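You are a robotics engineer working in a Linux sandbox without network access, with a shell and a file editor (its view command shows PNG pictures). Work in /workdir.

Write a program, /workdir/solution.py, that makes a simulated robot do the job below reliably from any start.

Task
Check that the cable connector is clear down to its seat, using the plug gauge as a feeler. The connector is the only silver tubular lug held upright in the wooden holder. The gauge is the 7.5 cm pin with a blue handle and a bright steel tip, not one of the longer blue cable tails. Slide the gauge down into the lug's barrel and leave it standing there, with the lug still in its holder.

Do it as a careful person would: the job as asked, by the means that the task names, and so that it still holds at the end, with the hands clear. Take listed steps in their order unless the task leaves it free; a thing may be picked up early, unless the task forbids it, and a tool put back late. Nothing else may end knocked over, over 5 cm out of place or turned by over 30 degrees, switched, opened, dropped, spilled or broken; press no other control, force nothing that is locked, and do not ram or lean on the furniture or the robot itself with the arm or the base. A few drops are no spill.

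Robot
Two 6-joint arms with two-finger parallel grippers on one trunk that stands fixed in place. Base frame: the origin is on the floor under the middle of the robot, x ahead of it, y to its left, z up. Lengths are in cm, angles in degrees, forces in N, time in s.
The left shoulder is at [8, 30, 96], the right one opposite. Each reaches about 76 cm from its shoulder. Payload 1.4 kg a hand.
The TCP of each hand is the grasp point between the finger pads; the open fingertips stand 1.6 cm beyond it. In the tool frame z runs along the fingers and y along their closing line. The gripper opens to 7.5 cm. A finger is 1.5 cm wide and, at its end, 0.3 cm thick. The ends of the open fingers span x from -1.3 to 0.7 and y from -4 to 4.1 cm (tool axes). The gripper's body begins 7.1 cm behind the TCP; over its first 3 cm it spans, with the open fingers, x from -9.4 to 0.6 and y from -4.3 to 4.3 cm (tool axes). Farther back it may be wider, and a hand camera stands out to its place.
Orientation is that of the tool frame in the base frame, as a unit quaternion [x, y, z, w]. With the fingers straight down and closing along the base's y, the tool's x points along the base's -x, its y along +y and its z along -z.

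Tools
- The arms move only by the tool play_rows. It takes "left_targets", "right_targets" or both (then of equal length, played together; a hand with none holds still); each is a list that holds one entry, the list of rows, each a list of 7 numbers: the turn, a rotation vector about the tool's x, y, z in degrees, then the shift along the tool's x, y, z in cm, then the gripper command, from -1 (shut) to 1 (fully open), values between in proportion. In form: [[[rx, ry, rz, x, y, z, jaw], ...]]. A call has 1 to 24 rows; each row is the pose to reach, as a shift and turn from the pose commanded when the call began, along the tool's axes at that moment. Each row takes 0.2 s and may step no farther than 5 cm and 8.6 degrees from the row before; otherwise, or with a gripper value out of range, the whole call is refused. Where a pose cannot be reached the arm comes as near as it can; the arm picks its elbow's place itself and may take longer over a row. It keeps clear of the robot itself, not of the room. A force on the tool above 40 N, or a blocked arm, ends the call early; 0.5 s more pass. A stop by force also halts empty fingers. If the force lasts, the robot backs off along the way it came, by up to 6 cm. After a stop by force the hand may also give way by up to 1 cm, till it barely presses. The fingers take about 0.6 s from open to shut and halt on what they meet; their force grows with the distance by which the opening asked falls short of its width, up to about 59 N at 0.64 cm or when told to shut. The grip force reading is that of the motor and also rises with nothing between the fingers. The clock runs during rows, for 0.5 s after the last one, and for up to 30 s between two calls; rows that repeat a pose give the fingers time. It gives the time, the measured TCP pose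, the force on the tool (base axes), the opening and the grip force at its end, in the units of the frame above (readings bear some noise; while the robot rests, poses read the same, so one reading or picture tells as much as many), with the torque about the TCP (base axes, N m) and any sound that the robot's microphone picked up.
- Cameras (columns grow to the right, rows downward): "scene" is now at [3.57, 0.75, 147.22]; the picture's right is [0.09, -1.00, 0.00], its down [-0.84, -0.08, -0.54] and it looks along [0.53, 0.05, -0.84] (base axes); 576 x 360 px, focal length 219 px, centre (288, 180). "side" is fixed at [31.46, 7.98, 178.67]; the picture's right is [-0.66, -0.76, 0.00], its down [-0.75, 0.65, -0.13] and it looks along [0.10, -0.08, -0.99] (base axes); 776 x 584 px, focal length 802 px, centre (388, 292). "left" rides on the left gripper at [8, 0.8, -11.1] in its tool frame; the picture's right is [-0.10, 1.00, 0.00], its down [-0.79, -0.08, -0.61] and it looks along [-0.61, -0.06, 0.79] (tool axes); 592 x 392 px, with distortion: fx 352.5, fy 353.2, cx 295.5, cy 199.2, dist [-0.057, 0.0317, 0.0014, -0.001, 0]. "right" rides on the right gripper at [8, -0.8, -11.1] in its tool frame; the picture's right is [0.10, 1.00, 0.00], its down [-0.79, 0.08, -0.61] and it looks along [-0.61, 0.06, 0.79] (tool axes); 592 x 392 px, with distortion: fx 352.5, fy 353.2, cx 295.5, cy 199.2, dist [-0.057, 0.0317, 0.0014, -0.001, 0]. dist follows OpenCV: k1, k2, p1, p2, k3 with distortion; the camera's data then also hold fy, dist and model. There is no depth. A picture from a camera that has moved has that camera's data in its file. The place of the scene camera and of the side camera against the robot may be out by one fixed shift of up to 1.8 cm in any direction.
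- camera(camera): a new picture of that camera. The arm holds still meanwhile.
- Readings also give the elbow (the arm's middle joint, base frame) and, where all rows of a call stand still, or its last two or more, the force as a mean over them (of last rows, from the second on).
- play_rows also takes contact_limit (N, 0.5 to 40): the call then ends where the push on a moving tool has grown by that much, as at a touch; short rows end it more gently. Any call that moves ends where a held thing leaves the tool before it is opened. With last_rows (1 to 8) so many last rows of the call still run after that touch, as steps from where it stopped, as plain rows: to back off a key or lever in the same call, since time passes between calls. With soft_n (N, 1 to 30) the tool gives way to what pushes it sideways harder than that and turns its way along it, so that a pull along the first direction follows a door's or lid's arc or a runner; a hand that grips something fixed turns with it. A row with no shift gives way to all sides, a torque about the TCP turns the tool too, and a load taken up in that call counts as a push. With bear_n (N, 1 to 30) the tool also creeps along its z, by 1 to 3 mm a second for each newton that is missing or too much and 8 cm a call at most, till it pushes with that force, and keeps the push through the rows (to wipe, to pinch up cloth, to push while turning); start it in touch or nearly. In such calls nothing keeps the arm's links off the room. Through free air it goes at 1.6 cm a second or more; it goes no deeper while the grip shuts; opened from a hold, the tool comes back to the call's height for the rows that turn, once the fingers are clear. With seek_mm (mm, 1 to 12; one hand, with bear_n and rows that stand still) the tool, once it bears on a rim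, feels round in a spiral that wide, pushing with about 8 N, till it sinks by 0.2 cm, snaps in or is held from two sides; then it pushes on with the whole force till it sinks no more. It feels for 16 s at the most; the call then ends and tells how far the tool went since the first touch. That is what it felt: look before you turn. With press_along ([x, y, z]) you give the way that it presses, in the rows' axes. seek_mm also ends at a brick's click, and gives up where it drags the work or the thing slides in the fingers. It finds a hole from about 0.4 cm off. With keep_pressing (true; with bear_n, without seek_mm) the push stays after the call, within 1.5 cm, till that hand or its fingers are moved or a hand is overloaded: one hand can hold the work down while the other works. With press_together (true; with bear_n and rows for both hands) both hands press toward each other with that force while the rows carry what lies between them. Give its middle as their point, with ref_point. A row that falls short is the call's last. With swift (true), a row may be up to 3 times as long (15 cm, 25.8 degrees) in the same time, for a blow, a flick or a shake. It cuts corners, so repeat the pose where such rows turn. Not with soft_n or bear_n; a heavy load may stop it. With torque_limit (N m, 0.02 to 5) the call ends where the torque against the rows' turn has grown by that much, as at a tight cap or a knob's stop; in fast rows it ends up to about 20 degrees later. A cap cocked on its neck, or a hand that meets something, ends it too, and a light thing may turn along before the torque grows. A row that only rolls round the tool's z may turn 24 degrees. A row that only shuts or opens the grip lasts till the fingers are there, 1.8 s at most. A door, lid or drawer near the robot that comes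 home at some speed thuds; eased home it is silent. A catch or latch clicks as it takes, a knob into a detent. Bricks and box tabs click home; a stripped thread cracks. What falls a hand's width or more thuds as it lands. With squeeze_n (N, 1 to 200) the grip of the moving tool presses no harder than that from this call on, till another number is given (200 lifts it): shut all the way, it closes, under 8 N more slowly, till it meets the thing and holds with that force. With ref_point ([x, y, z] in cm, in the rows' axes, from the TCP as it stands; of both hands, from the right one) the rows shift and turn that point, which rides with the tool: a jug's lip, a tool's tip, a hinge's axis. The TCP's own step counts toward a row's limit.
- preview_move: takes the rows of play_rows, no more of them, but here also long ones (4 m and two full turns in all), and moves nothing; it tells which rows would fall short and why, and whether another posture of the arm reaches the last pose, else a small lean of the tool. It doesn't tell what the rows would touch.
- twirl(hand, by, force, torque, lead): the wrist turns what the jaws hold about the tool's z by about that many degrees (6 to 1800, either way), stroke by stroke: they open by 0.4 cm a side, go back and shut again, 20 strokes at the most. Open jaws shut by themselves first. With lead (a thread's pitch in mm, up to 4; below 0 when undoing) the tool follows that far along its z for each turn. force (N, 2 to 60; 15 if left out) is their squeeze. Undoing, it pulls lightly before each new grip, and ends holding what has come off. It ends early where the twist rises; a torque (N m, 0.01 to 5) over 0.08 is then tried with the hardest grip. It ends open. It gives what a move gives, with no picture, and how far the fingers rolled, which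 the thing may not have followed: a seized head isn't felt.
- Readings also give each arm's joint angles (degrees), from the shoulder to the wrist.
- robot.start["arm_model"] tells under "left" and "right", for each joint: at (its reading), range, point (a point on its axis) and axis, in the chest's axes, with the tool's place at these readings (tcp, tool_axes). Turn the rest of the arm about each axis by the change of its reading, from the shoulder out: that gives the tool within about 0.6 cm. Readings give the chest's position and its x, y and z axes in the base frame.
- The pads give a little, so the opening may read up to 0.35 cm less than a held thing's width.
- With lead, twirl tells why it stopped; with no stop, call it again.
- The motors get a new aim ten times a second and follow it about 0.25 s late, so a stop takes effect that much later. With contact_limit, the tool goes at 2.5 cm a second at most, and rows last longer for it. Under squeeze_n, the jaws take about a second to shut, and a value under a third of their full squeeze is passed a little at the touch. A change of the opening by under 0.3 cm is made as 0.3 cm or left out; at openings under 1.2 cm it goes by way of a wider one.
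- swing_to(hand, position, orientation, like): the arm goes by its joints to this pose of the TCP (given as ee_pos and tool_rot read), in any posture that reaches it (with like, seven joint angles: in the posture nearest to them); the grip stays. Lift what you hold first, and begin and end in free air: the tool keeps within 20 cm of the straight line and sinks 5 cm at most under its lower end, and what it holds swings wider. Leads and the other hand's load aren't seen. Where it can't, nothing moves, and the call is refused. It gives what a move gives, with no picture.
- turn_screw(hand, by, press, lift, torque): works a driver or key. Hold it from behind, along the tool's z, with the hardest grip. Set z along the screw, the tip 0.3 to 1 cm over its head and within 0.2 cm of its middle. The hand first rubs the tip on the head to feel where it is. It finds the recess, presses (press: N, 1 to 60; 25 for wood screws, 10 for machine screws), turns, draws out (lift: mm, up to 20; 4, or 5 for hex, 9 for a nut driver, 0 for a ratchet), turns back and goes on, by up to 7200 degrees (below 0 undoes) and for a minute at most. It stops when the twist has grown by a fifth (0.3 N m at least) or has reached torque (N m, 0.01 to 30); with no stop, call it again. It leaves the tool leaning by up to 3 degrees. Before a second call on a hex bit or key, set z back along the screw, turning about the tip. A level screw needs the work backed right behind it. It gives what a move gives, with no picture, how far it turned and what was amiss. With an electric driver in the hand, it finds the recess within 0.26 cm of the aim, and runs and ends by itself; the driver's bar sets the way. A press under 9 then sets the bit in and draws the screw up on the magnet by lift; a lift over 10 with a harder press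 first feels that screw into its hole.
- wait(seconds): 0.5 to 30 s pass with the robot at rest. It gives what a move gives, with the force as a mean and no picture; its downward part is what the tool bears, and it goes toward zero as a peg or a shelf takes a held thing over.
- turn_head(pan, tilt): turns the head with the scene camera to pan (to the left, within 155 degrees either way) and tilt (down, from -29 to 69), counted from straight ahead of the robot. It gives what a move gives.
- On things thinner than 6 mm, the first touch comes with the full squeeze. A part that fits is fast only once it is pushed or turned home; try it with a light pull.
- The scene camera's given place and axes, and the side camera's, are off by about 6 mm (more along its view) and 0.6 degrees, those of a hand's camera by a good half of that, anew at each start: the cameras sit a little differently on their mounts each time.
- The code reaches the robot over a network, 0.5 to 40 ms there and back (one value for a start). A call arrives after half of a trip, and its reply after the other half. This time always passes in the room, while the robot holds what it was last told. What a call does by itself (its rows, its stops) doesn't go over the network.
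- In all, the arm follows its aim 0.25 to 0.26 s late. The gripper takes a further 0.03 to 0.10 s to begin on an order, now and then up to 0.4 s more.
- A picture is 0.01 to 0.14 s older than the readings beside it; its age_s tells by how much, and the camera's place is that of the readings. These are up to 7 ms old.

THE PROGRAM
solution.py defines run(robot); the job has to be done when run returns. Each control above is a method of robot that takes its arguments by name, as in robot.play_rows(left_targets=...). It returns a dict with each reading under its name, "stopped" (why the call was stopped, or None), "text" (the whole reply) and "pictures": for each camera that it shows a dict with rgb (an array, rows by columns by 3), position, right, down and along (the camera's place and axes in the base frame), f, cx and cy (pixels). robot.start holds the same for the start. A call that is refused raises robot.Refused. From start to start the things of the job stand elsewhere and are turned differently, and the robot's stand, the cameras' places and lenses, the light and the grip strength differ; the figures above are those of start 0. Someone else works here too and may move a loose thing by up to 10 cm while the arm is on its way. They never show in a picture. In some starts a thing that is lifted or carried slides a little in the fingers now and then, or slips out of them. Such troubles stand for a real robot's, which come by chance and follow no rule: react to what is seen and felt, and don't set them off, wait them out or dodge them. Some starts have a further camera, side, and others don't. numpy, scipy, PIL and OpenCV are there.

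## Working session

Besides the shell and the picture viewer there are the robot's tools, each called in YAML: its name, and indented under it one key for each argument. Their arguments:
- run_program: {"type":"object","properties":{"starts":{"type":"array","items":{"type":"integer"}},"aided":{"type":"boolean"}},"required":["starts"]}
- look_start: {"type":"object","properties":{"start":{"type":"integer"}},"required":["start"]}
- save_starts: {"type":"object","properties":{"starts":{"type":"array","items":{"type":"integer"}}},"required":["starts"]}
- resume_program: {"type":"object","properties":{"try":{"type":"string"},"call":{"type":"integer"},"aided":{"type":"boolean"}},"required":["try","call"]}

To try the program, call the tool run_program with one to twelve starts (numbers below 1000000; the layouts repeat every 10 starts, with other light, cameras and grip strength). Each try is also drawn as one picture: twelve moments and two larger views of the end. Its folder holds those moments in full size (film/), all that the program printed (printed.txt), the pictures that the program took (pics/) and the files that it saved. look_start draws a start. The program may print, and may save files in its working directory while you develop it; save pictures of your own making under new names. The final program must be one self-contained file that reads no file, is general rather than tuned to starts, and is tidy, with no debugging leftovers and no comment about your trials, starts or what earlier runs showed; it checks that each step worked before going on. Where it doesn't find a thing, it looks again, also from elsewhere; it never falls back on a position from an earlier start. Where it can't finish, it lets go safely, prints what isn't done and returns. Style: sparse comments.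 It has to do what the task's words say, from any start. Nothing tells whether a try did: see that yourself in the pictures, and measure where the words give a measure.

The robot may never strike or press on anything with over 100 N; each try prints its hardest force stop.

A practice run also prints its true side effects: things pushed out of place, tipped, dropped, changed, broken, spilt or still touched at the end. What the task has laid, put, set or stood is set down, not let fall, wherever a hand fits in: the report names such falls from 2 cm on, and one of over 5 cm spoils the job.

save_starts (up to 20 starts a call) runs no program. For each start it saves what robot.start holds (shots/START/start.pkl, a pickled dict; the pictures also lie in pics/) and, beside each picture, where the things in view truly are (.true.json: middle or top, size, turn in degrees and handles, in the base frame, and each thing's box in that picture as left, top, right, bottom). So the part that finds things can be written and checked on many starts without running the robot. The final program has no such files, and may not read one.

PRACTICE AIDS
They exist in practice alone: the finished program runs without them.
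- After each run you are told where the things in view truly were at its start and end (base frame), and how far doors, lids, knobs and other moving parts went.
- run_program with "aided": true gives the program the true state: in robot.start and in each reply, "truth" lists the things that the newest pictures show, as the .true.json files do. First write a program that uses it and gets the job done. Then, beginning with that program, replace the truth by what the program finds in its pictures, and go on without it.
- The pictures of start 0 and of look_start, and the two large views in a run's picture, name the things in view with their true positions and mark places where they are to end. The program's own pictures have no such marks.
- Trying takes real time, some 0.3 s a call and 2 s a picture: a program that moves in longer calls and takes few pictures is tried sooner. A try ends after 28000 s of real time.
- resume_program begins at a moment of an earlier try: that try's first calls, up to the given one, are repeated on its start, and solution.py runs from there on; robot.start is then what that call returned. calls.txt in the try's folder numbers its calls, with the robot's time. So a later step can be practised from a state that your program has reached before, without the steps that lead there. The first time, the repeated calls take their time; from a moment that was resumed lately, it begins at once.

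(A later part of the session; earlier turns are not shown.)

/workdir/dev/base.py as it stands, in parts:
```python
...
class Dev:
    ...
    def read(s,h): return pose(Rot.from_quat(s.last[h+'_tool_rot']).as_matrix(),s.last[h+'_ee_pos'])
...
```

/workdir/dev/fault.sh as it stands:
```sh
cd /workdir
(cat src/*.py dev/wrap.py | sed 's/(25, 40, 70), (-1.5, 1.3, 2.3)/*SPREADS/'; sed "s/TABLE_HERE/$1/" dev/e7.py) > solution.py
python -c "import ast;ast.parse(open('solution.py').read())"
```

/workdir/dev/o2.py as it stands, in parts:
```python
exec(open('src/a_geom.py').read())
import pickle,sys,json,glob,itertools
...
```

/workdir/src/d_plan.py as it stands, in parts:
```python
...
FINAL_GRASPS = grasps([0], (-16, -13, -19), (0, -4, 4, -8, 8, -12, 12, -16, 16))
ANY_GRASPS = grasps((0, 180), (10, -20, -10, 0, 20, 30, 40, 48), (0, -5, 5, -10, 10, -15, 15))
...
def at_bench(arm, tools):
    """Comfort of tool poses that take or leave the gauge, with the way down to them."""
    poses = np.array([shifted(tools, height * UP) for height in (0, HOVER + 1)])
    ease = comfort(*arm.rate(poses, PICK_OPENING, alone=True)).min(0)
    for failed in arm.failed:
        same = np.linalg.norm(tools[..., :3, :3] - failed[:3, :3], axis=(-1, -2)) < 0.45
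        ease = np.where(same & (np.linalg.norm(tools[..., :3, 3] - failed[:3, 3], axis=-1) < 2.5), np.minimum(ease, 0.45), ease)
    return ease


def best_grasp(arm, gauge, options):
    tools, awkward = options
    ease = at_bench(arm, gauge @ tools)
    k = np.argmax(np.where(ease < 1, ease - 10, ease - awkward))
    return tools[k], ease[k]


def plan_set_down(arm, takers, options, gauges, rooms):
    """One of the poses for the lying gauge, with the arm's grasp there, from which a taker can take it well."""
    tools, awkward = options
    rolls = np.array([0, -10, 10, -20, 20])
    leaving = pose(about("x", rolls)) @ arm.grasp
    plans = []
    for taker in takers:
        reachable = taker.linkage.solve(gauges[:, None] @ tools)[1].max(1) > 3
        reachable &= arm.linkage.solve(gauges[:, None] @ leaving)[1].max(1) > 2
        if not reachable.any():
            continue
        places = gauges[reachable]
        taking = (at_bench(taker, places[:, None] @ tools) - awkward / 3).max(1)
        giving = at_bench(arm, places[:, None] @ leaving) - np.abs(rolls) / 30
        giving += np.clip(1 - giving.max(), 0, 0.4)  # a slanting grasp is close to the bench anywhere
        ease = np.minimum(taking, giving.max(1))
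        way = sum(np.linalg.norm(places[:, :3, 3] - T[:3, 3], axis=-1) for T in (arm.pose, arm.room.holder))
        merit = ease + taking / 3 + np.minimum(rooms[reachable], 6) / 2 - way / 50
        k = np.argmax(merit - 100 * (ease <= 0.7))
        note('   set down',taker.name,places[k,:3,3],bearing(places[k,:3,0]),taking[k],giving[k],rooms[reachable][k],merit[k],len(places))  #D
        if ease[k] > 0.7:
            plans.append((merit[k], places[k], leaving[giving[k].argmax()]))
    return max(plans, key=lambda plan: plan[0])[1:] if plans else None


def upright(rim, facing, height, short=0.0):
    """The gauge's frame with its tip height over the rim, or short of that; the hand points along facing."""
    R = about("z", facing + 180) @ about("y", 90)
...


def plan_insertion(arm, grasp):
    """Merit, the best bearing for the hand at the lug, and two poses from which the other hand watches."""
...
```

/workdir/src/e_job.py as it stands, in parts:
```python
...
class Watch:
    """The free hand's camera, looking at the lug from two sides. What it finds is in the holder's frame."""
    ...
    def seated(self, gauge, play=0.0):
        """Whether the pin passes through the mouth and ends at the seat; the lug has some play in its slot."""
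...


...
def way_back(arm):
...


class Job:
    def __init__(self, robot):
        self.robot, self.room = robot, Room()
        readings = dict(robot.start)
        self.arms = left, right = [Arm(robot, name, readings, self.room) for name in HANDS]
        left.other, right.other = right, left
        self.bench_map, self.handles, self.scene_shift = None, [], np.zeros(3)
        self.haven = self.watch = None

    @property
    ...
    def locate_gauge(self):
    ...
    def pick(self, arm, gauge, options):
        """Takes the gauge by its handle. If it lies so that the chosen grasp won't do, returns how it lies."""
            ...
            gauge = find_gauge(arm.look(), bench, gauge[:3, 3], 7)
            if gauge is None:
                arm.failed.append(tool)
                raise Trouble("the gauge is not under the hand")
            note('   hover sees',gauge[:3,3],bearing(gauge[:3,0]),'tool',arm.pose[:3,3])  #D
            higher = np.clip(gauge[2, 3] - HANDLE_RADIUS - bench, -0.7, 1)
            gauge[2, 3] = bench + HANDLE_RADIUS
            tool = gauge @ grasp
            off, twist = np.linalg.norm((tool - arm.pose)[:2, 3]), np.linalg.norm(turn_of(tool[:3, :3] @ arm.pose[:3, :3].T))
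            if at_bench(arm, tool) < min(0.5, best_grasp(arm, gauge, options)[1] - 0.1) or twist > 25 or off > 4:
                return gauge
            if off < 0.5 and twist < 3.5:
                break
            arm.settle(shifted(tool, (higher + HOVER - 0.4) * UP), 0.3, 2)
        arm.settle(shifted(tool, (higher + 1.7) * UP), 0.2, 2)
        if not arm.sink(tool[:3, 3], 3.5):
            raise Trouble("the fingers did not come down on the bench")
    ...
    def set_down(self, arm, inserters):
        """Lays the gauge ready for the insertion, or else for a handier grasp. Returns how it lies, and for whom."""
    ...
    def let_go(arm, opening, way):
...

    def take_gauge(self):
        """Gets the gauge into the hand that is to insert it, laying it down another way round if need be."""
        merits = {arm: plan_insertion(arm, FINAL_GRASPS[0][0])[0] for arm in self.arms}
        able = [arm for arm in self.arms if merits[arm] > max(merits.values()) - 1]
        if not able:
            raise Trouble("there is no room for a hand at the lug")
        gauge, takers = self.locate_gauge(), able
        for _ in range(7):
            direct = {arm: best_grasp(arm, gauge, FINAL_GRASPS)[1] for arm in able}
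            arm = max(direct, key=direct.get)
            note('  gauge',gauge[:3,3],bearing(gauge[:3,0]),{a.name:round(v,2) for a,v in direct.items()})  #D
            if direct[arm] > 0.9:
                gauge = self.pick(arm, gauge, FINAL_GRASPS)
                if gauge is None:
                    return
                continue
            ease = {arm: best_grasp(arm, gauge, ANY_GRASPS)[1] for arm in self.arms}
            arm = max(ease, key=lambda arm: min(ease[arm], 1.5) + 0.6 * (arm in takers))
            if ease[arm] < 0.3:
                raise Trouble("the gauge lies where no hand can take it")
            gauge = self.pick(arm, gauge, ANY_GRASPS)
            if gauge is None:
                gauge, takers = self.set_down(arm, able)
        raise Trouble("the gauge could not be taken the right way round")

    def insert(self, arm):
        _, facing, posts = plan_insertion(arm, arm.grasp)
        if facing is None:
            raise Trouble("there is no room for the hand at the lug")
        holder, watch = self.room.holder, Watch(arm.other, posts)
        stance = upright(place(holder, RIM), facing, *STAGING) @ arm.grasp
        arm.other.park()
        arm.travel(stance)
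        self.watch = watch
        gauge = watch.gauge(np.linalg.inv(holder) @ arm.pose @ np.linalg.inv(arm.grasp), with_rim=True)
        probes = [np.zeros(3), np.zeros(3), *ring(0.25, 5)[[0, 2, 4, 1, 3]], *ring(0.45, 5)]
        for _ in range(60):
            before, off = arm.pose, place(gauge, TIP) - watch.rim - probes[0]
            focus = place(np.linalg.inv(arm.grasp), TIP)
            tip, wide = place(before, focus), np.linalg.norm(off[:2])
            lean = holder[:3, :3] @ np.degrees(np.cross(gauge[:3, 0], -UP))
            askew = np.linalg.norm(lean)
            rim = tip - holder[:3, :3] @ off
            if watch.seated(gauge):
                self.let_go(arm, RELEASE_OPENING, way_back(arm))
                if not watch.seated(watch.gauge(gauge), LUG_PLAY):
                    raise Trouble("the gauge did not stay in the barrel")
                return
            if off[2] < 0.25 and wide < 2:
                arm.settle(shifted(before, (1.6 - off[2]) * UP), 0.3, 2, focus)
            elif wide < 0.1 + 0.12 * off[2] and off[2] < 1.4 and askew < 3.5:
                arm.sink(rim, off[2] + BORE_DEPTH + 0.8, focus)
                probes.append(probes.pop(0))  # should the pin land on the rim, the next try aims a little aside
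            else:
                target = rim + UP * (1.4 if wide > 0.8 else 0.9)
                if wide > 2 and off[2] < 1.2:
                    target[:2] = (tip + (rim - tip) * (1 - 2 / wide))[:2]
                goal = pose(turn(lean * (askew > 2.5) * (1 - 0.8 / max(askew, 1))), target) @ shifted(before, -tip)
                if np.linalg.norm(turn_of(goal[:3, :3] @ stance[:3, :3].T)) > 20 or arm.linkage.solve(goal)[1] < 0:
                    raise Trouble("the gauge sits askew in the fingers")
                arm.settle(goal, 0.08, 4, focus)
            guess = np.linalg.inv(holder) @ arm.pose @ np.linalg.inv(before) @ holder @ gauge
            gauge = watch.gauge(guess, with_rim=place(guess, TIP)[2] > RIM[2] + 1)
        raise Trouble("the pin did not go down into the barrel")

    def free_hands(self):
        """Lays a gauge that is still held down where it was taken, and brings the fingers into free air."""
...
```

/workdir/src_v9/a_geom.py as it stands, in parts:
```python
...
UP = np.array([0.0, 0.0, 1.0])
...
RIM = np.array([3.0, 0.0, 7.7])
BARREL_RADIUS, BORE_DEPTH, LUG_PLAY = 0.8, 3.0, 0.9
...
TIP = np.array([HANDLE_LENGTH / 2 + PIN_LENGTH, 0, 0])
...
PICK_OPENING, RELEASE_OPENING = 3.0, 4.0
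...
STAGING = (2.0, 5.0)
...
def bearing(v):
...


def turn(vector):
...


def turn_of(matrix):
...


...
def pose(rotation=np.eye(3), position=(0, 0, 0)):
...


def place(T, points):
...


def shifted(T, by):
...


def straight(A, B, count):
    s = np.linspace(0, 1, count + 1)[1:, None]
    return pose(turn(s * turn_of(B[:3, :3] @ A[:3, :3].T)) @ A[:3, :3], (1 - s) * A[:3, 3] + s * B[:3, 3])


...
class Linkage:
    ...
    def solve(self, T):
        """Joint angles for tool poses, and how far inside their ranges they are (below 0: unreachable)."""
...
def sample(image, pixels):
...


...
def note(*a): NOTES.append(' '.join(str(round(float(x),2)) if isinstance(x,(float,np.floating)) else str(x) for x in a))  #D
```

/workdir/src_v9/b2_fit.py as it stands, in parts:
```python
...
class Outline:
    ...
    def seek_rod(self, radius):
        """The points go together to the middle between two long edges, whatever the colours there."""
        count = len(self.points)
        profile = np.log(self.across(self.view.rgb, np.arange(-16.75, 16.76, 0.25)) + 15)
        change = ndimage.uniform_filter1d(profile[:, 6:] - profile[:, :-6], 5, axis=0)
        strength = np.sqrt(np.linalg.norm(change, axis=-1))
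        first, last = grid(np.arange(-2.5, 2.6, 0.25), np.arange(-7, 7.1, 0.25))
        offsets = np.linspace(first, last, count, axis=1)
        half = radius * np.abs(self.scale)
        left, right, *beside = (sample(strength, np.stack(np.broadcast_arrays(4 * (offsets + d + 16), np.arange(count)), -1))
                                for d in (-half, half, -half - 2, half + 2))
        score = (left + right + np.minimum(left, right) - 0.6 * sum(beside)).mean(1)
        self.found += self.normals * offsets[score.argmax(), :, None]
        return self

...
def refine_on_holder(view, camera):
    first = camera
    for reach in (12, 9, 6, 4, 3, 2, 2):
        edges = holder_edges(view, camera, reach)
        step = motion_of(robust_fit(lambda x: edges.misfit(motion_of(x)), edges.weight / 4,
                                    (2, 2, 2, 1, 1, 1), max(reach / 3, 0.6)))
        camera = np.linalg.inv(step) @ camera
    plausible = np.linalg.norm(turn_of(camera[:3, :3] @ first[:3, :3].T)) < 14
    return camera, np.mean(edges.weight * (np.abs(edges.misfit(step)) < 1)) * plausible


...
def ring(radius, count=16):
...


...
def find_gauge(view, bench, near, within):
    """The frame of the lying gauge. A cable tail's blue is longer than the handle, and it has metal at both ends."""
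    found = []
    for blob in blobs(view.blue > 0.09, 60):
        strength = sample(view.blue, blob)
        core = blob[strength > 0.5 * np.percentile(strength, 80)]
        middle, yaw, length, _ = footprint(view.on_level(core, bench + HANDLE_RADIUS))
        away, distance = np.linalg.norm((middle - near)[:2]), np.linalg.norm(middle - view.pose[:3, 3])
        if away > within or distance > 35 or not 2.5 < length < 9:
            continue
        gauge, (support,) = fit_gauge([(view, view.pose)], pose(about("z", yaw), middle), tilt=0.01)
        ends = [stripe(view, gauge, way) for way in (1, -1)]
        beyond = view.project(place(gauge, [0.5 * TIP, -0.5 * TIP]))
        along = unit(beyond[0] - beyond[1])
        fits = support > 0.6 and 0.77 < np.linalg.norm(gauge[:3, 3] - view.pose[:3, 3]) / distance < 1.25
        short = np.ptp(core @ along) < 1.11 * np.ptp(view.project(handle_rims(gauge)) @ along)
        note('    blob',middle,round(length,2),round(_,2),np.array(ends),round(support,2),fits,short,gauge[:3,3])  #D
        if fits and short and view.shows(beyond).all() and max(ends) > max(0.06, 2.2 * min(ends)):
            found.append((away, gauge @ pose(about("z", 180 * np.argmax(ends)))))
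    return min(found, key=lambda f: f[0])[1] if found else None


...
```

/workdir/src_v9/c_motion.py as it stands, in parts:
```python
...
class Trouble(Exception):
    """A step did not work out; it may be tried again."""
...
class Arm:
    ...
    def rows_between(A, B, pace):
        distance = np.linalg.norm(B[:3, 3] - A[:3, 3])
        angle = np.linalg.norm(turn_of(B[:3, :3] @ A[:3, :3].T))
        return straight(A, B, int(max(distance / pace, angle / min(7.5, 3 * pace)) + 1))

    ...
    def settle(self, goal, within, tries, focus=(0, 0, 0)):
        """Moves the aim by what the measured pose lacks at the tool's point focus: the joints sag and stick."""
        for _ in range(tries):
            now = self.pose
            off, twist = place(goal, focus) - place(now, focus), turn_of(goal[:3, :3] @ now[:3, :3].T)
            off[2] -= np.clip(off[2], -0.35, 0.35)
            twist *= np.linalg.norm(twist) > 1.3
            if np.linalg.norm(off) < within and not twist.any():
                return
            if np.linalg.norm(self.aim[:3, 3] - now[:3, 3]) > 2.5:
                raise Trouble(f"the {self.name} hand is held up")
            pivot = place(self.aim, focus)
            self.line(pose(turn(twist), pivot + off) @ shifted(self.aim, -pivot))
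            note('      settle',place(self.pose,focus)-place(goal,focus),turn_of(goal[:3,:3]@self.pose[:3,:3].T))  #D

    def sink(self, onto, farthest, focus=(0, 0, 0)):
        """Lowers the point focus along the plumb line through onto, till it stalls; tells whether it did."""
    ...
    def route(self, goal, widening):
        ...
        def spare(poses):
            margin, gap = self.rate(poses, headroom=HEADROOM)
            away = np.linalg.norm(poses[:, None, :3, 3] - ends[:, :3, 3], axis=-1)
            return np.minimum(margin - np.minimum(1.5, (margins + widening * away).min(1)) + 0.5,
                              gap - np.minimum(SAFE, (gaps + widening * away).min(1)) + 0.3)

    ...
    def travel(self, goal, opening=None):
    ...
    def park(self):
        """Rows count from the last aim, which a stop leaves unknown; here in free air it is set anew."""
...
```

View /workdir/dev/m1.png

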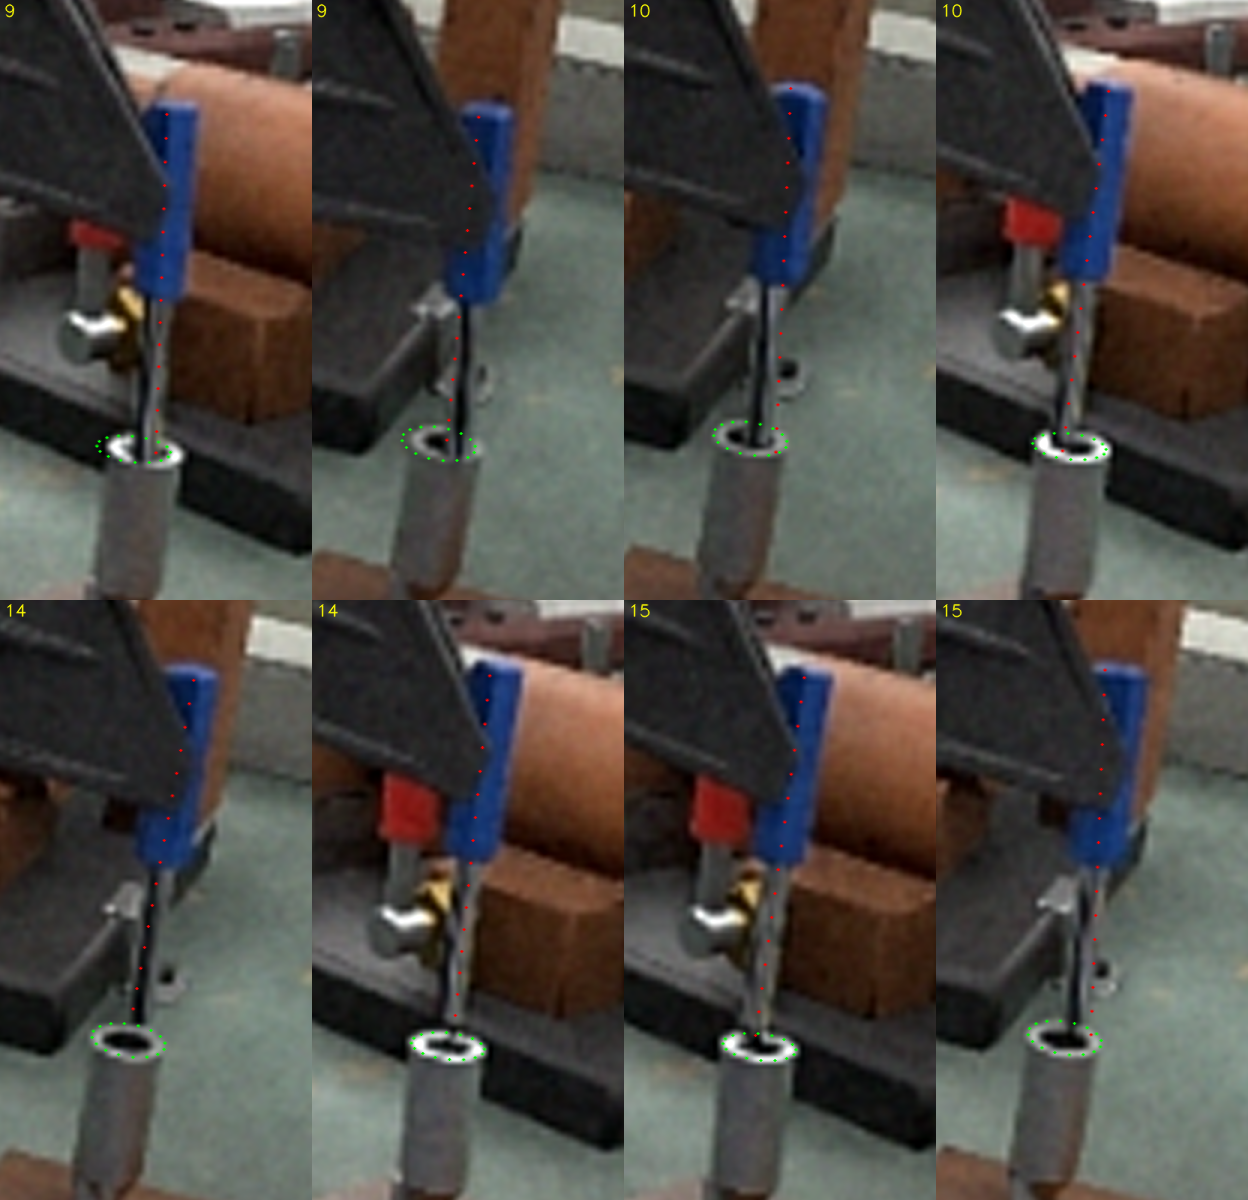

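```bash
cd /workdir; python - <<'E'
p='src/e_job.py'; s=open(p).read()
old=s[s.index("        gauge, takers = self.locate_gauge(), able"):s.index("    def insert(self, arm):")]
new='''        seen, takers = dict.fromkeys(self.arms, self.locate_gauge()), able
        looked = set()  # the arms' readings differ a little, so each one keeps to its own sight of the gauge
        for _ in range(8):
            direct = {arm: best_grasp(arm, seen[arm], FINAL_GRASPS)[1] for arm in able}
            arm, options = max(direct, key=direct.get), FINAL_GRASPS
            note('  gauge',seen[arm][:3,3],bearing(seen[arm][:3,0]),{a.name:round(v,2) for a,v in direct.items()})  #D
            if direct[arm] < 0.9:
                ease = {arm: best_grasp(arm, seen[arm], ANY_GRASPS)[1] for arm in self.arms}
                arm, options = max(ease, key=lambda arm: min(ease[arm], 1.5) + 0.6 * (arm in takers)), ANY_GRASPS
                if ease[arm] < 0.3:
                    raise Trouble("the gauge lies where no hand can take it")
            gauge = self.pick(arm, seen[arm], options)
            if gauge is None and options is FINAL_GRASPS:
                return
            if gauge is None:
                gauge, takers = self.set_down(arm, able)
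                seen, looked = dict.fromkeys(self.arms, gauge), set()
                continue
            if arm.other not in looked or np.linalg.norm(gauge[:3, 3] - seen[arm.other][:3, 3]) > 3.5:
                seen[arm.other] = gauge
            seen[arm] = gauge
            looked.add(arm)
        raise Trouble("the gauge could not be taken the right way round")

'''
s=s.replace(old,new)
s=s.replace("""        for _ in range(60):
            before, off""","""        doubted = False
        for tries in range(60):
            before, off""")
s=s.replace("""            askew = np.linalg.norm(lean)
""","""            askew, allowed = np.linalg.norm(lean), np.interp(tries, (4, 12), (3.5, 6.5))
""")
s=s.replace("off[2] < 1.4 and askew < 3.5:","off[2] < 1.4 and askew < allowed:")
s=s.replace("turn(lean * (askew > 2.5) * (1 - 0.8 / max(askew, 1)))","turn(lean * (askew > allowed - 1) * (1 - (allowed - 2.7) / max(askew, 1)))")
s=s.replace("""            gauge = watch.gauge(guess, with_rim=place(guess, TIP)[2] > RIM[2] + 1)
""","""            height = place(guess, TIP)[2] - RIM[2]
            gauge = watch.gauge(guess, with_rim=height > 1)
            doubted = not doubted and height > -0.5 and gauge[:3, 0] @ guess[:3, 0] < np.cos(np.radians(7))
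            if doubted:  # a sudden tilt counts only once it is seen again
                gauge = guess
                note('   DOUBT')  #D
""")
open(p,'w').write(s)
E
sed -n '/def insert/,/def free_hands/p' src/e_job.py
```

```text
    def insert(self, arm):
        _, facing, posts = plan_insertion(arm, arm.grasp)
        if facing is None:
            raise Trouble("there is no room for the hand at the lug")
        holder, watch = self.room.holder, Watch(arm.other, posts)
        stance = upright(place(holder, RIM), facing, *STAGING) @ arm.grasp
        arm.other.park()
        arm.travel(stance)
        self.watch = watch
        gauge = watch.gauge(np.linalg.inv(holder) @ arm.pose @ np.linalg.inv(arm.grasp), with_rim=True)
        probes = [np.zeros(3), np.zeros(3), *ring(0.25, 5)[[0, 2, 4, 1, 3]], *ring(0.45, 5)]
        doubted = False
        for tries in range(60):
            before, off = arm.pose, place(gauge, TIP) - watch.rim - probes[0]
            focus = place(np.linalg.inv(arm.grasp), TIP)
            tip, wide = place(before, focus), np.linalg.norm(off[:2])
            lean = holder[:3, :3] @ np.degrees(np.cross(gauge[:3, 0], -UP))
            askew, allowed = np.linalg.norm(lean), np.interp(tries, (4, 12), (3.5, 6.5))
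            rim = tip - holder[:3, :3] @ off
            if watch.seated(gauge):
                self.let_go(arm, RELEASE_OPENING, way_back(arm))
                if not watch.seated(watch.gauge(gauge), LUG_PLAY):
                    raise Trouble("the gauge did not stay in the barrel")
                return
            if off[2] < 0.25 and wide < 2:
                arm.settle(shifted(before, (1.6 - off[2]) * UP), 0.3, 2, focus)
            elif wide < 0.1 + 0.12 * off[2] and off[2] < 1.4 and askew < allowed:
                arm.sink(rim, off[2] + BORE_DEPTH + 0.8, focus)
                probes.append(probes.pop(0))  # should the pin land on the rim, the next try aims a little aside
            else:
                target = rim + UP * (1.4 if wide > 0.8 else 0.9)
                if wide > 2 and off[2] < 1.2:
                    target[:2] = (tip + (rim - tip) * (1 - 2 / wide))[:2]
                goal = pose(turn(lean * (askew > allowed - 1) * (1 - (allowed - 2.7) / max(askew, 1))), target) @ shifted(before, -tip)
                if np.linalg.norm(turn_of(goal[:3, :3] @ stance[:3, :3].T)) > 20 or arm.linkage.solve(goal)[1] < 0:
                    raise Trouble("the gauge sits askew in the fingers")
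                arm.settle(goal, 0.08, 4, focus)
            guess = np.linalg.inv(holder) @ arm.pose @ np.linalg.inv(before) @ holder @ gauge
            height = place(guess, TIP)[2] - RIM[2]
            gauge = watch.gauge(guess, with_rim=height > 1)
            doubted = not doubted and height > -0.5 and gauge[:3, 0] @ guess[:3, 0] < np.cos(np.radians(7))
            if doubted:  # a sudden tilt counts only once it is seen again
                gauge = guess
                note('   DOUBT')  #D
        raise Trouble("the pin did not go down into the barrel")

    def free_hands(self):
```

```bash
cd /workdir; python - <<'E'
p='src/e_job.py'; s=open(p).read()
old=s[s.index("    def take_gauge(self):"):s.index("    def free_hands(self):")]
new='''    def choose_grasps(self, seen, inserters, takers):
        """The arm that is to pick the gauge up, and the grasps that it may use."""
        direct = {arm: best_grasp(arm, seen[arm], FINAL_GRASPS)[1] for arm in inserters}
        arm = max(direct, key=direct.get)
        note('  gauge',seen[arm][:3,3],bearing(seen[arm][:3,0]),{a.name:round(v,2) for a,v in direct.items()})  #D
        if direct[arm] > 0.9:
            return arm, FINAL_GRASPS
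        ease = {arm: best_grasp(arm, seen[arm], ANY_GRASPS)[1] for arm in self.arms}
        arm = max(ease, key=lambda arm: min(ease[arm], 1.5) + 0.6 * (arm in takers))
        if ease[arm] < 0.3:
            raise Trouble("the gauge lies where no hand can take it")
        return arm, ANY_GRASPS

    def take_gauge(self):
        """Gets the gauge into the hand that is to insert it, laying it down another way round if need be."""
        merits = {arm: plan_insertion(arm, FINAL_GRASPS[0][0])[0] for arm in self.arms}
        takers = inserters = [arm for arm in self.arms if merits[arm] > max(merits.values()) - 1]
        if not inserters:
            raise Trouble("there is no room for a hand at the lug")
        seen, looked = dict.fromkeys(self.arms, self.locate_gauge()), set()
        for _ in range(8):
            arm, options = self.choose_grasps(seen, inserters, takers)
            gauge = self.pick(arm, seen[arm], options)
            if gauge is not None:
                # The two arms' readings differ a little, so each keeps to its own sight of the gauge.
                if arm.other not in looked or distance_between(gauge, seen[arm.other]) > 3.5:
                    seen[arm.other] = gauge
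                seen[arm] = gauge
                looked.add(arm)
            elif options is FINAL_GRASPS:
                return
            else:
                gauge, takers = self.set_down(arm, inserters)
                seen, looked = dict.fromkeys(self.arms, gauge), set()
        raise Trouble("the gauge could not be taken the right way round")

    def insert(self, arm):
        """Guides the pin into the barrel by the other hand's camera, and lets go once it is seen at the seat."""
        _, facing, posts = plan_insertion(arm, arm.grasp)
        if facing is None:
            raise Trouble("there is no room for the hand at the lug")
        holder, watch = self.room.holder, Watch(arm.other, posts)
        stance = upright(place(holder, RIM), facing, *STAGING) @ arm.grasp
        arm.other.park()
        arm.travel(stance)
        self.watch, doubted = watch, False
        gauge = watch.gauge(np.linalg.inv(holder) @ arm.pose @ np.linalg.inv(arm.grasp), with_rim=True)
        probes = [np.zeros(3), np.zeros(3), *ring(0.25, 5)[[0, 2, 4, 1, 3]], *ring(0.45, 5)]
        for tries in range(60):
            if watch.seated(gauge):
                self.let_go(arm, RELEASE_OPENING, way_back(arm))
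                if not watch.seated(watch.gauge(gauge), LUG_PLAY):
                    raise Trouble("the gauge did not stay in the barrel")
                return
            in_hand = np.linalg.inv(arm.pose) @ holder @ gauge
            off = holder[:3, :3] @ (place(gauge, TIP) - watch.rim - probes[0])
            lean = holder[:3, :3] @ np.degrees(np.cross(gauge[:3, 0], -UP))
            if guide(arm, off, lean, np.interp(tries, (4, 12), (3.5, 6.5)), stance):
                probes.append(probes.pop(0))  # should the pin land on the rim, the next try aims a little aside
            guess = np.linalg.inv(holder) @ arm.pose @ in_hand
            height = place(guess, TIP)[2] - RIM[2]
            gauge = watch.gauge(guess, with_rim=height > 1)
            doubted = not doubted and height > -0.5 and gauge[:3, 0] @ guess[:3, 0] < np.cos(np.radians(7))
            if doubted:  # a sudden tilt counts only once it is seen again
                gauge = guess
                note('   DOUBT')  #D
        raise Trouble("the pin did not go down into the barrel")

'''
s=s.replace(old,new)
s=s.replace('''class Job:
''','''def guide(arm, off, lean, allowed, stance):
    """One step for a pin that leans, with its tip off the mouth. Tells whether it was lowered into the mouth."""
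    focus = place(np.linalg.inv(arm.grasp), TIP)
    tip, wide, askew = place(arm.pose, focus), np.linalg.norm(off[:2]), np.linalg.norm(lean)
    if off[2] < 0.25 and wide < 2:
        arm.settle(shifted(arm.pose, (1.6 - off[2]) * UP), 0.3, 2, focus)
        return False
    if wide < 0.1 + 0.12 * off[2] and off[2] < 1.4 and askew < allowed:
        arm.sink(tip - off, off[2] + BORE_DEPTH + 0.8, focus)
        return True
    target = tip - off + UP * (1.4 if wide > 0.8 else 0.9)
    if wide > 2 and off[2] < 1.2:
        target[:2] += off[:2] * 2 / wide
    righting = lean * (1 - (allowed - 2.7) / askew) if askew > allowed - 1 else np.zeros(3)
    goal = pose(turn(righting), target) @ shifted(arm.pose, -tip)
    if angle_between(goal, stance) > 20 or arm.linkage.solve(goal)[1] < 0:
        raise Trouble("the gauge sits askew in the fingers")
    arm.settle(goal, 0.08, 4, focus)
    return False


class Job:
''')
s=s.replace("off, twist = np.linalg.norm((tool - arm.pose)[:2, 3]), np.linalg.norm(turn_of(tool[:3, :3] @ arm.pose[:3, :3].T))","off, twist = np.linalg.norm((tool - arm.pose)[:2, 3]), angle_between(tool, arm.pose)")
open(p,'w').write(s)

p='src/a_geom.py'; s=open(p).read()
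s=s.replace('''def straight(A, B, count):''','''def distance_between(A, B):
    return np.linalg.norm(A[..., :3, 3] - B[..., :3, 3], axis=-1)


def angle_between(A, B):
    cosine = ((A[..., :3, :3] * B[..., :3, :3]).sum((-1, -2)) - 1) / 2
    return np.degrees(np.arccos(np.clip(cosine, -1, 1)))


def straight(A, B, count):''')
open(p,'w').write(s)

p='src/b2_fit.py'; s=open(p).read()
s=s.replace("    plausible = np.linalg.norm(turn_of(camera[:3, :3] @ first[:3, :3].T)) < 14\n","    plausible = angle_between(camera, first) < 14\n")
s=s.replace("0.77 < np.linalg.norm(gauge[:3, 3] - view.pose[:3, 3]) / distance < 1.25","0.77 < distance_between(gauge, view.pose) / distance < 1.25")
open(p,'w').write(s)

p='src/c_motion.py'; s=open(p).read()
s=s.replace('''        distance = np.linalg.norm(B[:3, 3] - A[:3, 3])
        angle = np.linalg.norm(turn_of(B[:3, :3] @ A[:3, :3].T))
        return straight(A, B, int(max(distance / pace, angle / min(7.5, 3 * pace)) + 1))''','''        return straight(A, B, int(max(distance_between(A, B) / pace, angle_between(A, B) / min(7.5, 3 * pace)) + 1))''')
s=s.replace("if np.linalg.norm(self.aim[:3, 3] - now[:3, 3]) > 2.5:","if distance_between(self.aim, now) > 2.5:")
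s=s.replace("away = np.linalg.norm(poses[:, None, :3, 3] - ends[:, :3, 3], axis=-1)","away = distance_between(poses[:, None], ends)")
open(p,'w').write(s)

p='src/d_plan.py'; s=open(p).read()
s=s.replace('''        same = np.linalg.norm(tools[..., :3, :3] - failed[:3, :3], axis=(-1, -2)) < 0.45
        ease = np.where(same & (np.linalg.norm(tools[..., :3, 3] - failed[:3, 3], axis=-1) < 2.5), np.minimum(ease, 0.45), ease)
''','''        same = (angle_between(tools, failed) < 18) & (distance_between(tools, failed) < 2.5)
        ease = np.where(same, np.minimum(ease, 0.45), ease)
''')
s=s.replace("way = sum(np.linalg.norm(places[:, :3, 3] - T[:3, 3], axis=-1) for T in (arm.pose, arm.room.holder))","way = distance_between(places, arm.pose) + distance_between(places, arm.room.holder)")
open(p,'w').write(s)
E
sh dev/build.sh final; awk 'length>120{print FILENAME": "FNR": "length}' solution.py; python -m pyflakes solution.py 2>&1 | head; wc solution.py
```

```text
solution.py: 369: 125
python3.13: No module named pyflakes
 1257  7526 60937 solution.py
```

```bash
cd /workdir; python - <<'E'
p='src/b2_fit.py'; s=open(p).read()
s=s.replace('''        left, right, *beside = (sample(strength, np.stack(np.broadcast_arrays(4 * (offsets + d + 16), np.arange(count)), -1))
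                                for d in (-half, half, -half - 2, half + 2))
''','''        rows = np.broadcast_to(np.arange(count), offsets.shape)
        left, right, *beside = (sample(strength, np.stack([4 * (offsets + d + 16), rows], -1))
                                for d in (-half, half, -half - 2, half + 2))
''')
open(p,'w').write(s)
E
sh dev/fault.sh "[['farther'],['farther'],['farther'],['farther'],['farther'],['farther'],['farther'],['farther'],['farther'],['farther']]"
```

```text
(no output)
```

run_program:
  starts: [56,66,65,69,67]
  aided: true

```text
start 56: the program ran to its end; ended at 178 s after 129 calls; force stops 0; side effects: none; picture: runs/018_start56/film.png
truly, at the start (base frame, cm): plug gauge middle [43.5, 5.8, 84.5], turned 101.0 degrees; first lug barrel top [47.0, -14.8, 88.7], turned 180.0 degrees; stripped tail middle [45.0, -34.8, 84.6], turned -90.0 degrees; stripped tail middle [50.0, -34.8, 84.6], turned -90.0 degrees; lug holder middle [47.0, -17.8, 85.5], turned -180.0 degrees; wire brush middle [50.0, 45.0, 86.0], turned -90.0 degrees; large aluminium cable lug middle [47.0, -14.8, 88.2], turned 180.0 degrees; sponge middle [72.0, -35.0, 85.6]; lug crimper release valve middle [59.4, -1.5, 91.4], turned to 90.0 degrees (shut 0.0, open 90.0); lug crimper pump lever middle [62.2, -8.5, 105.4], turned to -0.0 degrees (shut 0.0, open 32.0); lug top drawer middle [56.9, 55.0, 66.3], slid to 0.0 (shut 0.0, open 36.0); gland top drawer middle [56.9, 5.0, 66.3], slid to 0.0 (shut 0.0, open 36.0); lug crimper die middle [68.0, 4.8, 92.1], slid to 0.0 (shut 0.0, open 4.0); cap cupboard left door middle [40.9, -37.6, 44.2], turned to 0.0 degrees (shut 0.0, open 105.0)
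truly, at the end (base frame, cm): plug gauge middle [47.0, -13.9, 92.3], turned -54.0 degrees; first lug barrel top [47.2, -14.5, 88.7], turned 180.0 degrees; stripped tail middle [45.0, -34.8, 84.6], turned -90.0 degrees; wire brush middle [50.0, 45.0, 86.0], turned -90.0 degrees; stripped tail middle [50.0, -34.8, 84.6], turned -90.0 degrees; lug holder middle [47.0, -17.8, 85.5], turned 180.0 degrees; large aluminium cable lug middle [47.2, -14.5, 88.2], turned 180.0 degrees; sleeved joint middle [44.0, -65.0, 85.1], turned -90.0 degrees; sleeved joint middle [50.0, -65.0, 85.1], turned -90.0 degrees; lug crimper pump lever middle [62.2, -8.5, 105.4], turned to -0.0 degrees (shut 0.0, open 32.0)
truly, parts that move: lug crimper release valve turns from 0 (shut) to 90 (open) degrees: 90 at the start, 90 to 90 on the way, 90 at the end; lug crimper pump lever turns from 0 (shut) to 32 (open) degrees: -0 at the start, -0 to -0 on the way, -0 at the end; lug top drawer slides from 0 (shut) to 360 (open) mm: 0 at the start, 0 to 0 on the way, 0 at the end; gland top drawer slides from 0 (shut) to 360 (open) mm: 0 at the start, 0 to 0 on the way, 0 at the end; lug crimper die slides from 0 (shut) to 40 (open) mm: 0 at the start, 0 to 0 on the way, 0 at the end; cap cupboard left door turns from 0 (shut) to 105 (open) degrees: 0 at the start, 0 to 0 on the way, 0 at the end; gland second drawer slides from 0 (shut) to 360 (open) mm: 0 at the start, 0 to 0 on the way, 0 at the end
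['farther']
The gauge stands in the lug's barrel, down at the seat.
[]

start 66: the program ran to its end; ended at 765 s after 664 calls; force stops 0; side effects: none; picture: runs/018_start66/film.png
truly, at the start (base frame, cm): plug gauge middle [43.5, 5.8, 84.5], turned 101.0 degrees; first lug barrel top [47.0, -14.8, 88.7], turned 180.0 degrees; stripped tail middle [45.0, -34.8, 84.6], turned -90.0 degrees; stripped tail middle [50.0, -34.8, 84.6], turned -90.0 degrees; lug holder middle [47.0, -17.8, 85.5], turned -180.0 degrees; wire brush middle [50.0, 45.0, 86.0], turned -90.0 degrees; large aluminium cable lug middle [47.0, -14.8, 88.2], turned 180.0 degrees; sponge middle [72.0, -35.0, 85.6]; lug crimper release valve middle [59.4, -1.5, 91.4], turned to 90.0 degrees (shut 0.0, open 90.0); lug crimper pump lever middle [62.2, -8.5, 105.4], turned to -0.0 degrees (shut 0.0, open 32.0); lug top drawer middle [56.9, 55.0, 66.3], slid to 0.0 (shut 0.0, open 36.0); gland top drawer middle [56.9, 5.0, 66.3], slid to 0.0 (shut 0.0, open 36.0); lug crimper die middle [68.0, 4.8, 92.1], slid to 0.0 (shut 0.0, open 4.0); cap cupboard left door middle [40.9, -37.6, 44.2], turned to 0.0 degrees (shut 0.0, open 105.0)
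truly, at the end (base frame, cm): plug gauge middle [47.2, -13.5, 92.2], turned -86.0 degrees; first lug barrel top [47.2, -14.4, 88.6], turned 180.0 degrees; stripped tail middle [45.0, -34.8, 84.6], turned -90.0 degrees; wire brush middle [50.0, 45.0, 86.0], turned -90.0 degrees; stripped tail middle [50.0, -34.8, 84.6], turned -90.0 degrees; lug holder middle [47.0, -17.8, 85.5], turned 180.0 degrees; large aluminium cable lug middle [47.2, -14.4, 88.2], turned 180.0 degrees; sleeved joint middle [44.0, -65.0, 85.1], turned -90.0 degrees; sleeved joint middle [50.0, -65.0, 85.1], turned -90.0 degrees
truly, parts that move: lug crimper release valve turns from 0 (shut) to 90 (open) degrees: 90 at the start, 90 to 90 on the way, 90 at the end; lug crimper pump lever turns from 0 (shut) to 32 (open) degrees: -0 at the start, -0 to -0 on the way, -0 at the end; lug top drawer slides from 0 (shut) to 360 (open) mm: 0 at the start, 0 to 0 on the way, 0 at the end; gland top drawer slides from 0 (shut) to 360 (open) mm: 0 at the start, 0 to 0 on the way, 0 at the end; lug crimper die slides from 0 (shut) to 40 (open) mm: 0 at the start, 0 to 0 on the way, 0 at the end; cap cupboard left door turns from 0 (shut) to 105 (open) degrees: 0 at the start, 0 to 0 on the way, 0 at the end; lug crimper pointer turns from 0 (shut) to 240 (open) degrees: 0 at the start, 0 to 0 on the way, 0 at the end; gland second drawer slides from 0 (shut) to 360 (open) mm: 0 at the start, 0 to 0 on the way, 0 at the end
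['farther']
The gauge stands in the lug's barrel, down at the seat.
['TROUBLE the pin did not go down into the barrel']

start 65: the program ran to its end; ended at 110 s after 79 calls; force stops 0; side effects: none; picture: runs/018_start65/film.png
truly, at the start (base frame, cm): plug gauge middle [44.4, -5.4, 84.5], turned -91.0 degrees; first lug barrel top [53.4, -13.0, 88.7], turned -180.0 degrees; stripped tail middle [51.4, -33.0, 84.6], turned -90.0 degrees; wire brush middle [50.0, 40.0, 86.0], turned -90.0 degrees; stripped tail middle [56.4, -33.0, 84.6], turned -90.0 degrees; lug holder middle [53.4, -16.0, 85.5], turned -180.0 degrees; large aluminium cable lug middle [53.4, -13.0, 88.2], turned -180.0 degrees; lug crimper pointer middle [63.0, 16.5, 91.5], turned to 0.0 degrees (shut 0.0, open 240.0); lug crimper release valve middle [59.4, -6.5, 91.4], turned to 90.0 degrees (shut 0.0, open 90.0); lug crimper pump lever middle [62.2, -13.5, 105.4], turned to -0.0 degrees (shut 0.0, open 32.0); sponge middle [72.0, -40.0, 85.6]; lug top drawer middle [56.9, 50.0, 66.3], slid to 0.0 (shut 0.0, open 36.0); sleeved joint middle [44.0, -70.0, 85.1], turned -90.0 degrees; sleeved joint middle [50.0, -70.0, 85.1], turned -90.0 degrees; gland top drawer middle [56.9, 0.0, 66.3], slid to 0.0 (shut 0.0, open 36.0); lug crimper die middle [68.0, -0.2, 92.1], slid to 0.0 (shut 0.0, open 4.0)
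truly, at the end (base frame, cm): plug gauge middle [53.5, -12.8, 92.3], turned -91.0 degrees; first lug barrel top [53.5, -13.0, 88.7], turned -180.0 degrees; wire brush middle [50.0, 40.0, 86.0], turned -90.0 degrees; stripped tail middle [51.4, -33.0, 84.6], turned -90.0 degrees; stripped tail middle [56.4, -33.0, 84.6], turned -90.0 degrees; lug holder middle [53.4, -16.0, 85.5], turned 180.0 degrees; sleeved joint middle [44.0, -70.0, 85.1], turned -90.0 degrees; large aluminium cable lug middle [53.5, -13.0, 88.2], turned -180.0 degrees; sleeved joint middle [50.0, -70.0, 85.1], turned -90.0 degrees; lug crimper pump lever middle [62.2, -13.5, 105.4], turned to -0.0 degrees (shut 0.0, open 32.0); lug crimper pointer middle [63.0, 16.5, 91.5], turned to 0.0 degrees (shut 0.0, open 240.0); sponge middle [72.0, -40.0, 85.6]
truly, parts that move: lug crimper pointer turns from 0 (shut) to 240 (open) degrees: 0 at the start, 0 to 0 on the way, 0 at the end; lug crimper release valve turns from 0 (shut) to 90 (open) degrees: 90 at the start, 90 to 90 on the way, 90 at the end; lug crimper pump lever turns from 0 (shut) to 32 (open) degrees: -0 at the start, -0 to -0 on the way, -0 at the end; lug top drawer slides from 0 (shut) to 360 (open) mm: 0 at the start, 0 to 0 on the way, 0 at the end; gland top drawer slides from 0 (shut) to 360 (open) mm: 0 at the start, 0 to 0 on the way, 0 at the end; lug crimper die slides from 0 (shut) to 40 (open) mm: 0 at the start, 0 to 0 on the way, 0 at the end; gland second drawer slides from 0 (shut) to 360 (open) mm: 0 at the start, 0 to 0 on the way, 0 at the end
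['farther']
The gauge stands in the lug's barrel, down at the seat.
[]

start 69: the program ran to its end; ended at 143 s after 107 calls; force stops 0; side effects: none; picture: runs/018_start69/film.png
truly, at the start (base frame, cm): plug gauge middle [62.8, 4.4, 84.5], turned -176.0 degrees; first lug barrel top [62.0, -5.1, 88.7], turned -180.0 degrees; stripped tail middle [60.0, -25.1, 84.6], turned -90.0 degrees; stripped tail middle [65.0, -25.1, 84.6], turned -90.0 degrees; wire brush middle [65.0, 40.0, 86.0], turned -90.0 degrees; lug holder middle [62.0, -8.1, 85.5], turned -180.0 degrees; large aluminium cable lug middle [62.0, -5.1, 88.2], turned -180.0 degrees; lug crimper pointer middle [78.0, 16.5, 91.5], turned to 0.0 degrees (shut 0.0, open 240.0); lug crimper release valve middle [74.4, -6.5, 91.4], turned to 90.0 degrees (shut 0.0, open 90.0); lug top drawer middle [71.9, 50.0, 66.3], slid to 0.0 (shut 0.0, open 36.0); lug crimper pump lever middle [77.2, -13.5, 105.4], turned to -0.0 degrees (shut 0.0, open 32.0); sleeved joint middle [59.0, -70.0, 85.1], turned -90.0 degrees
truly, at the end (base frame, cm): plug gauge middle [62.1, -5.9, 92.3], turned 96.0 degrees; first lug barrel top [62.1, -5.4, 88.7], turned 180.0 degrees; stripped tail middle [60.0, -25.1, 84.6], turned -90.0 degrees; wire brush middle [65.0, 40.0, 86.0], turned -90.0 degrees; stripped tail middle [65.0, -25.1, 84.6], turned -90.0 degrees; insulation strip middle [58.7, 71.0, 87.1], turned -90.0 degrees
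truly, parts that move: lug crimper pointer turns from 0 (shut) to 240 (open) degrees: 0 at the start, 0 to 0 on the way, 0 at the end; lug crimper release valve turns from 0 (shut) to 90 (open) degrees: 90 at the start, 90 to 90 on the way, 90 at the end; lug top drawer slides from 0 (shut) to 360 (open) mm: 0 at the start, 0 to 0 on the way, 0 at the end; lug crimper pump lever turns from 0 (shut) to 32 (open) degrees: -0 at the start, -0 to -0 on the way, -0 at the end; lug crimper die slides from 0 (shut) to 40 (open) mm: 0 at the start, 0 to 0 on the way, 0 at the end; gland top drawer slides from 0 (shut) to 360 (open) mm: 0 at the start, 0 to 0 on the way, 0 at the end; gland second drawer slides from 0 (shut) to 360 (open) mm: 0 at the start, 0 to 0 on the way, 0 at the end
['farther']
The gauge stands in the lug's barrel, down at the seat.
[]

start 67: the program ran to its end; ended at 152 s after 111 calls; force stops 0; side effects: none; picture: runs/018_start67/film.png
truly, at the start (base frame, cm): plug gauge middle [48.6, 15.5, 84.5], turned -26.0 degrees; first lug barrel top [52.9, -8.0, 88.7], turned -180.0 degrees; stripped tail middle [50.9, -28.0, 84.6], turned -90.0 degrees; wire brush middle [50.0, 45.0, 86.0], turned -90.0 degrees; stripped tail middle [55.9, -28.0, 84.6], turned -90.0 degrees; lug holder middle [52.9, -11.0, 85.5], turned -180.0 degrees; lug crimper pointer middle [63.0, 21.5, 91.5], turned to 0.0 degrees (shut 0.0, open 240.0); large aluminium cable lug middle [52.9, -8.0, 88.2], turned -180.0 degrees; sponge middle [72.0, -35.0, 85.6]; lug crimper release valve middle [59.4, -1.5, 91.4], turned to 90.0 degrees (shut 0.0, open 90.0); sleeved joint middle [44.0, -65.0, 85.1], turned -90.0 degrees; lug crimper pump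 lever middle [62.2, -8.5, 105.4], turned to -0.0 degrees (shut 0.0, open 32.0); sleeved joint middle [50.0, -65.0, 85.1], turned -90.0 degrees; lug top drawer middle [56.9, 55.0, 66.3], slid to 0.0 (shut 0.0, open 36.0); gland top drawer middle [56.9, 5.0, 66.3], slid to 0.0 (shut 0.0, open 36.0); lug crimper die middle [68.0, 4.8, 92.1], slid to 0.0 (shut 0.0, open 4.0)
truly, at the end (base frame, cm): plug gauge middle [52.8, -8.9, 92.3], turned 52.0 degrees; first lug barrel top [53.0, -8.3, 88.7], turned 180.0 degrees; wire brush middle [50.0, 45.0, 86.0], turned -90.0 degrees; stripped tail middle [50.9, -28.0, 84.6], turned -90.0 degrees; sleeved joint middle [44.0, -65.0, 85.1], turned -90.0 degrees; stripped tail middle [55.9, -28.0, 84.6], turned -90.0 degrees; sleeved joint middle [50.0, -65.0, 85.1], turned -90.0 degrees; lug crimper pointer middle [63.0, 21.5, 91.5], turned to 0.0 degrees (shut 0.0, open 240.0); lug holder middle [52.9, -11.0, 85.5], turned 180.0 degrees; large aluminium cable lug middle [53.0, -8.3, 88.2], turned 180.0 degrees
truly, parts that move: lug crimper pointer turns from 0 (shut) to 240 (open) degrees: 0 at the start, 0 to 0 on the way, 0 at the end; lug crimper release valve turns from 0 (shut) to 90 (open) degrees: 90 at the start, 90 to 90 on the way, 90 at the end; lug crimper pump lever turns from 0 (shut) to 32 (open) degrees: -0 at the start, -0 to -0 on the way, -0 at the end; lug top drawer slides from 0 (shut) to 360 (open) mm: 0 at the start, 0 to 0 on the way, 0 at the end; gland top drawer slides from 0 (shut) to 360 (open) mm: 0 at the start, 0 to 0 on the way, 0 at the end; lug crimper die slides from 0 (shut) to 40 (open) mm: 0 at the start, 0 to 0 on the way, 0 at the end; cap cupboard left door turns from 0 (shut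) to 105 (open) degrees: 0 at the start, 0 to 0 on the way, 0 at the end; gland second drawer slides from 0 (shut) to 360 (open) mm: 0 at the start, 0 to 0 on the way, 0 at the end
['farther']
The gauge stands in the lug's barrel, down at the seat.
[]
```

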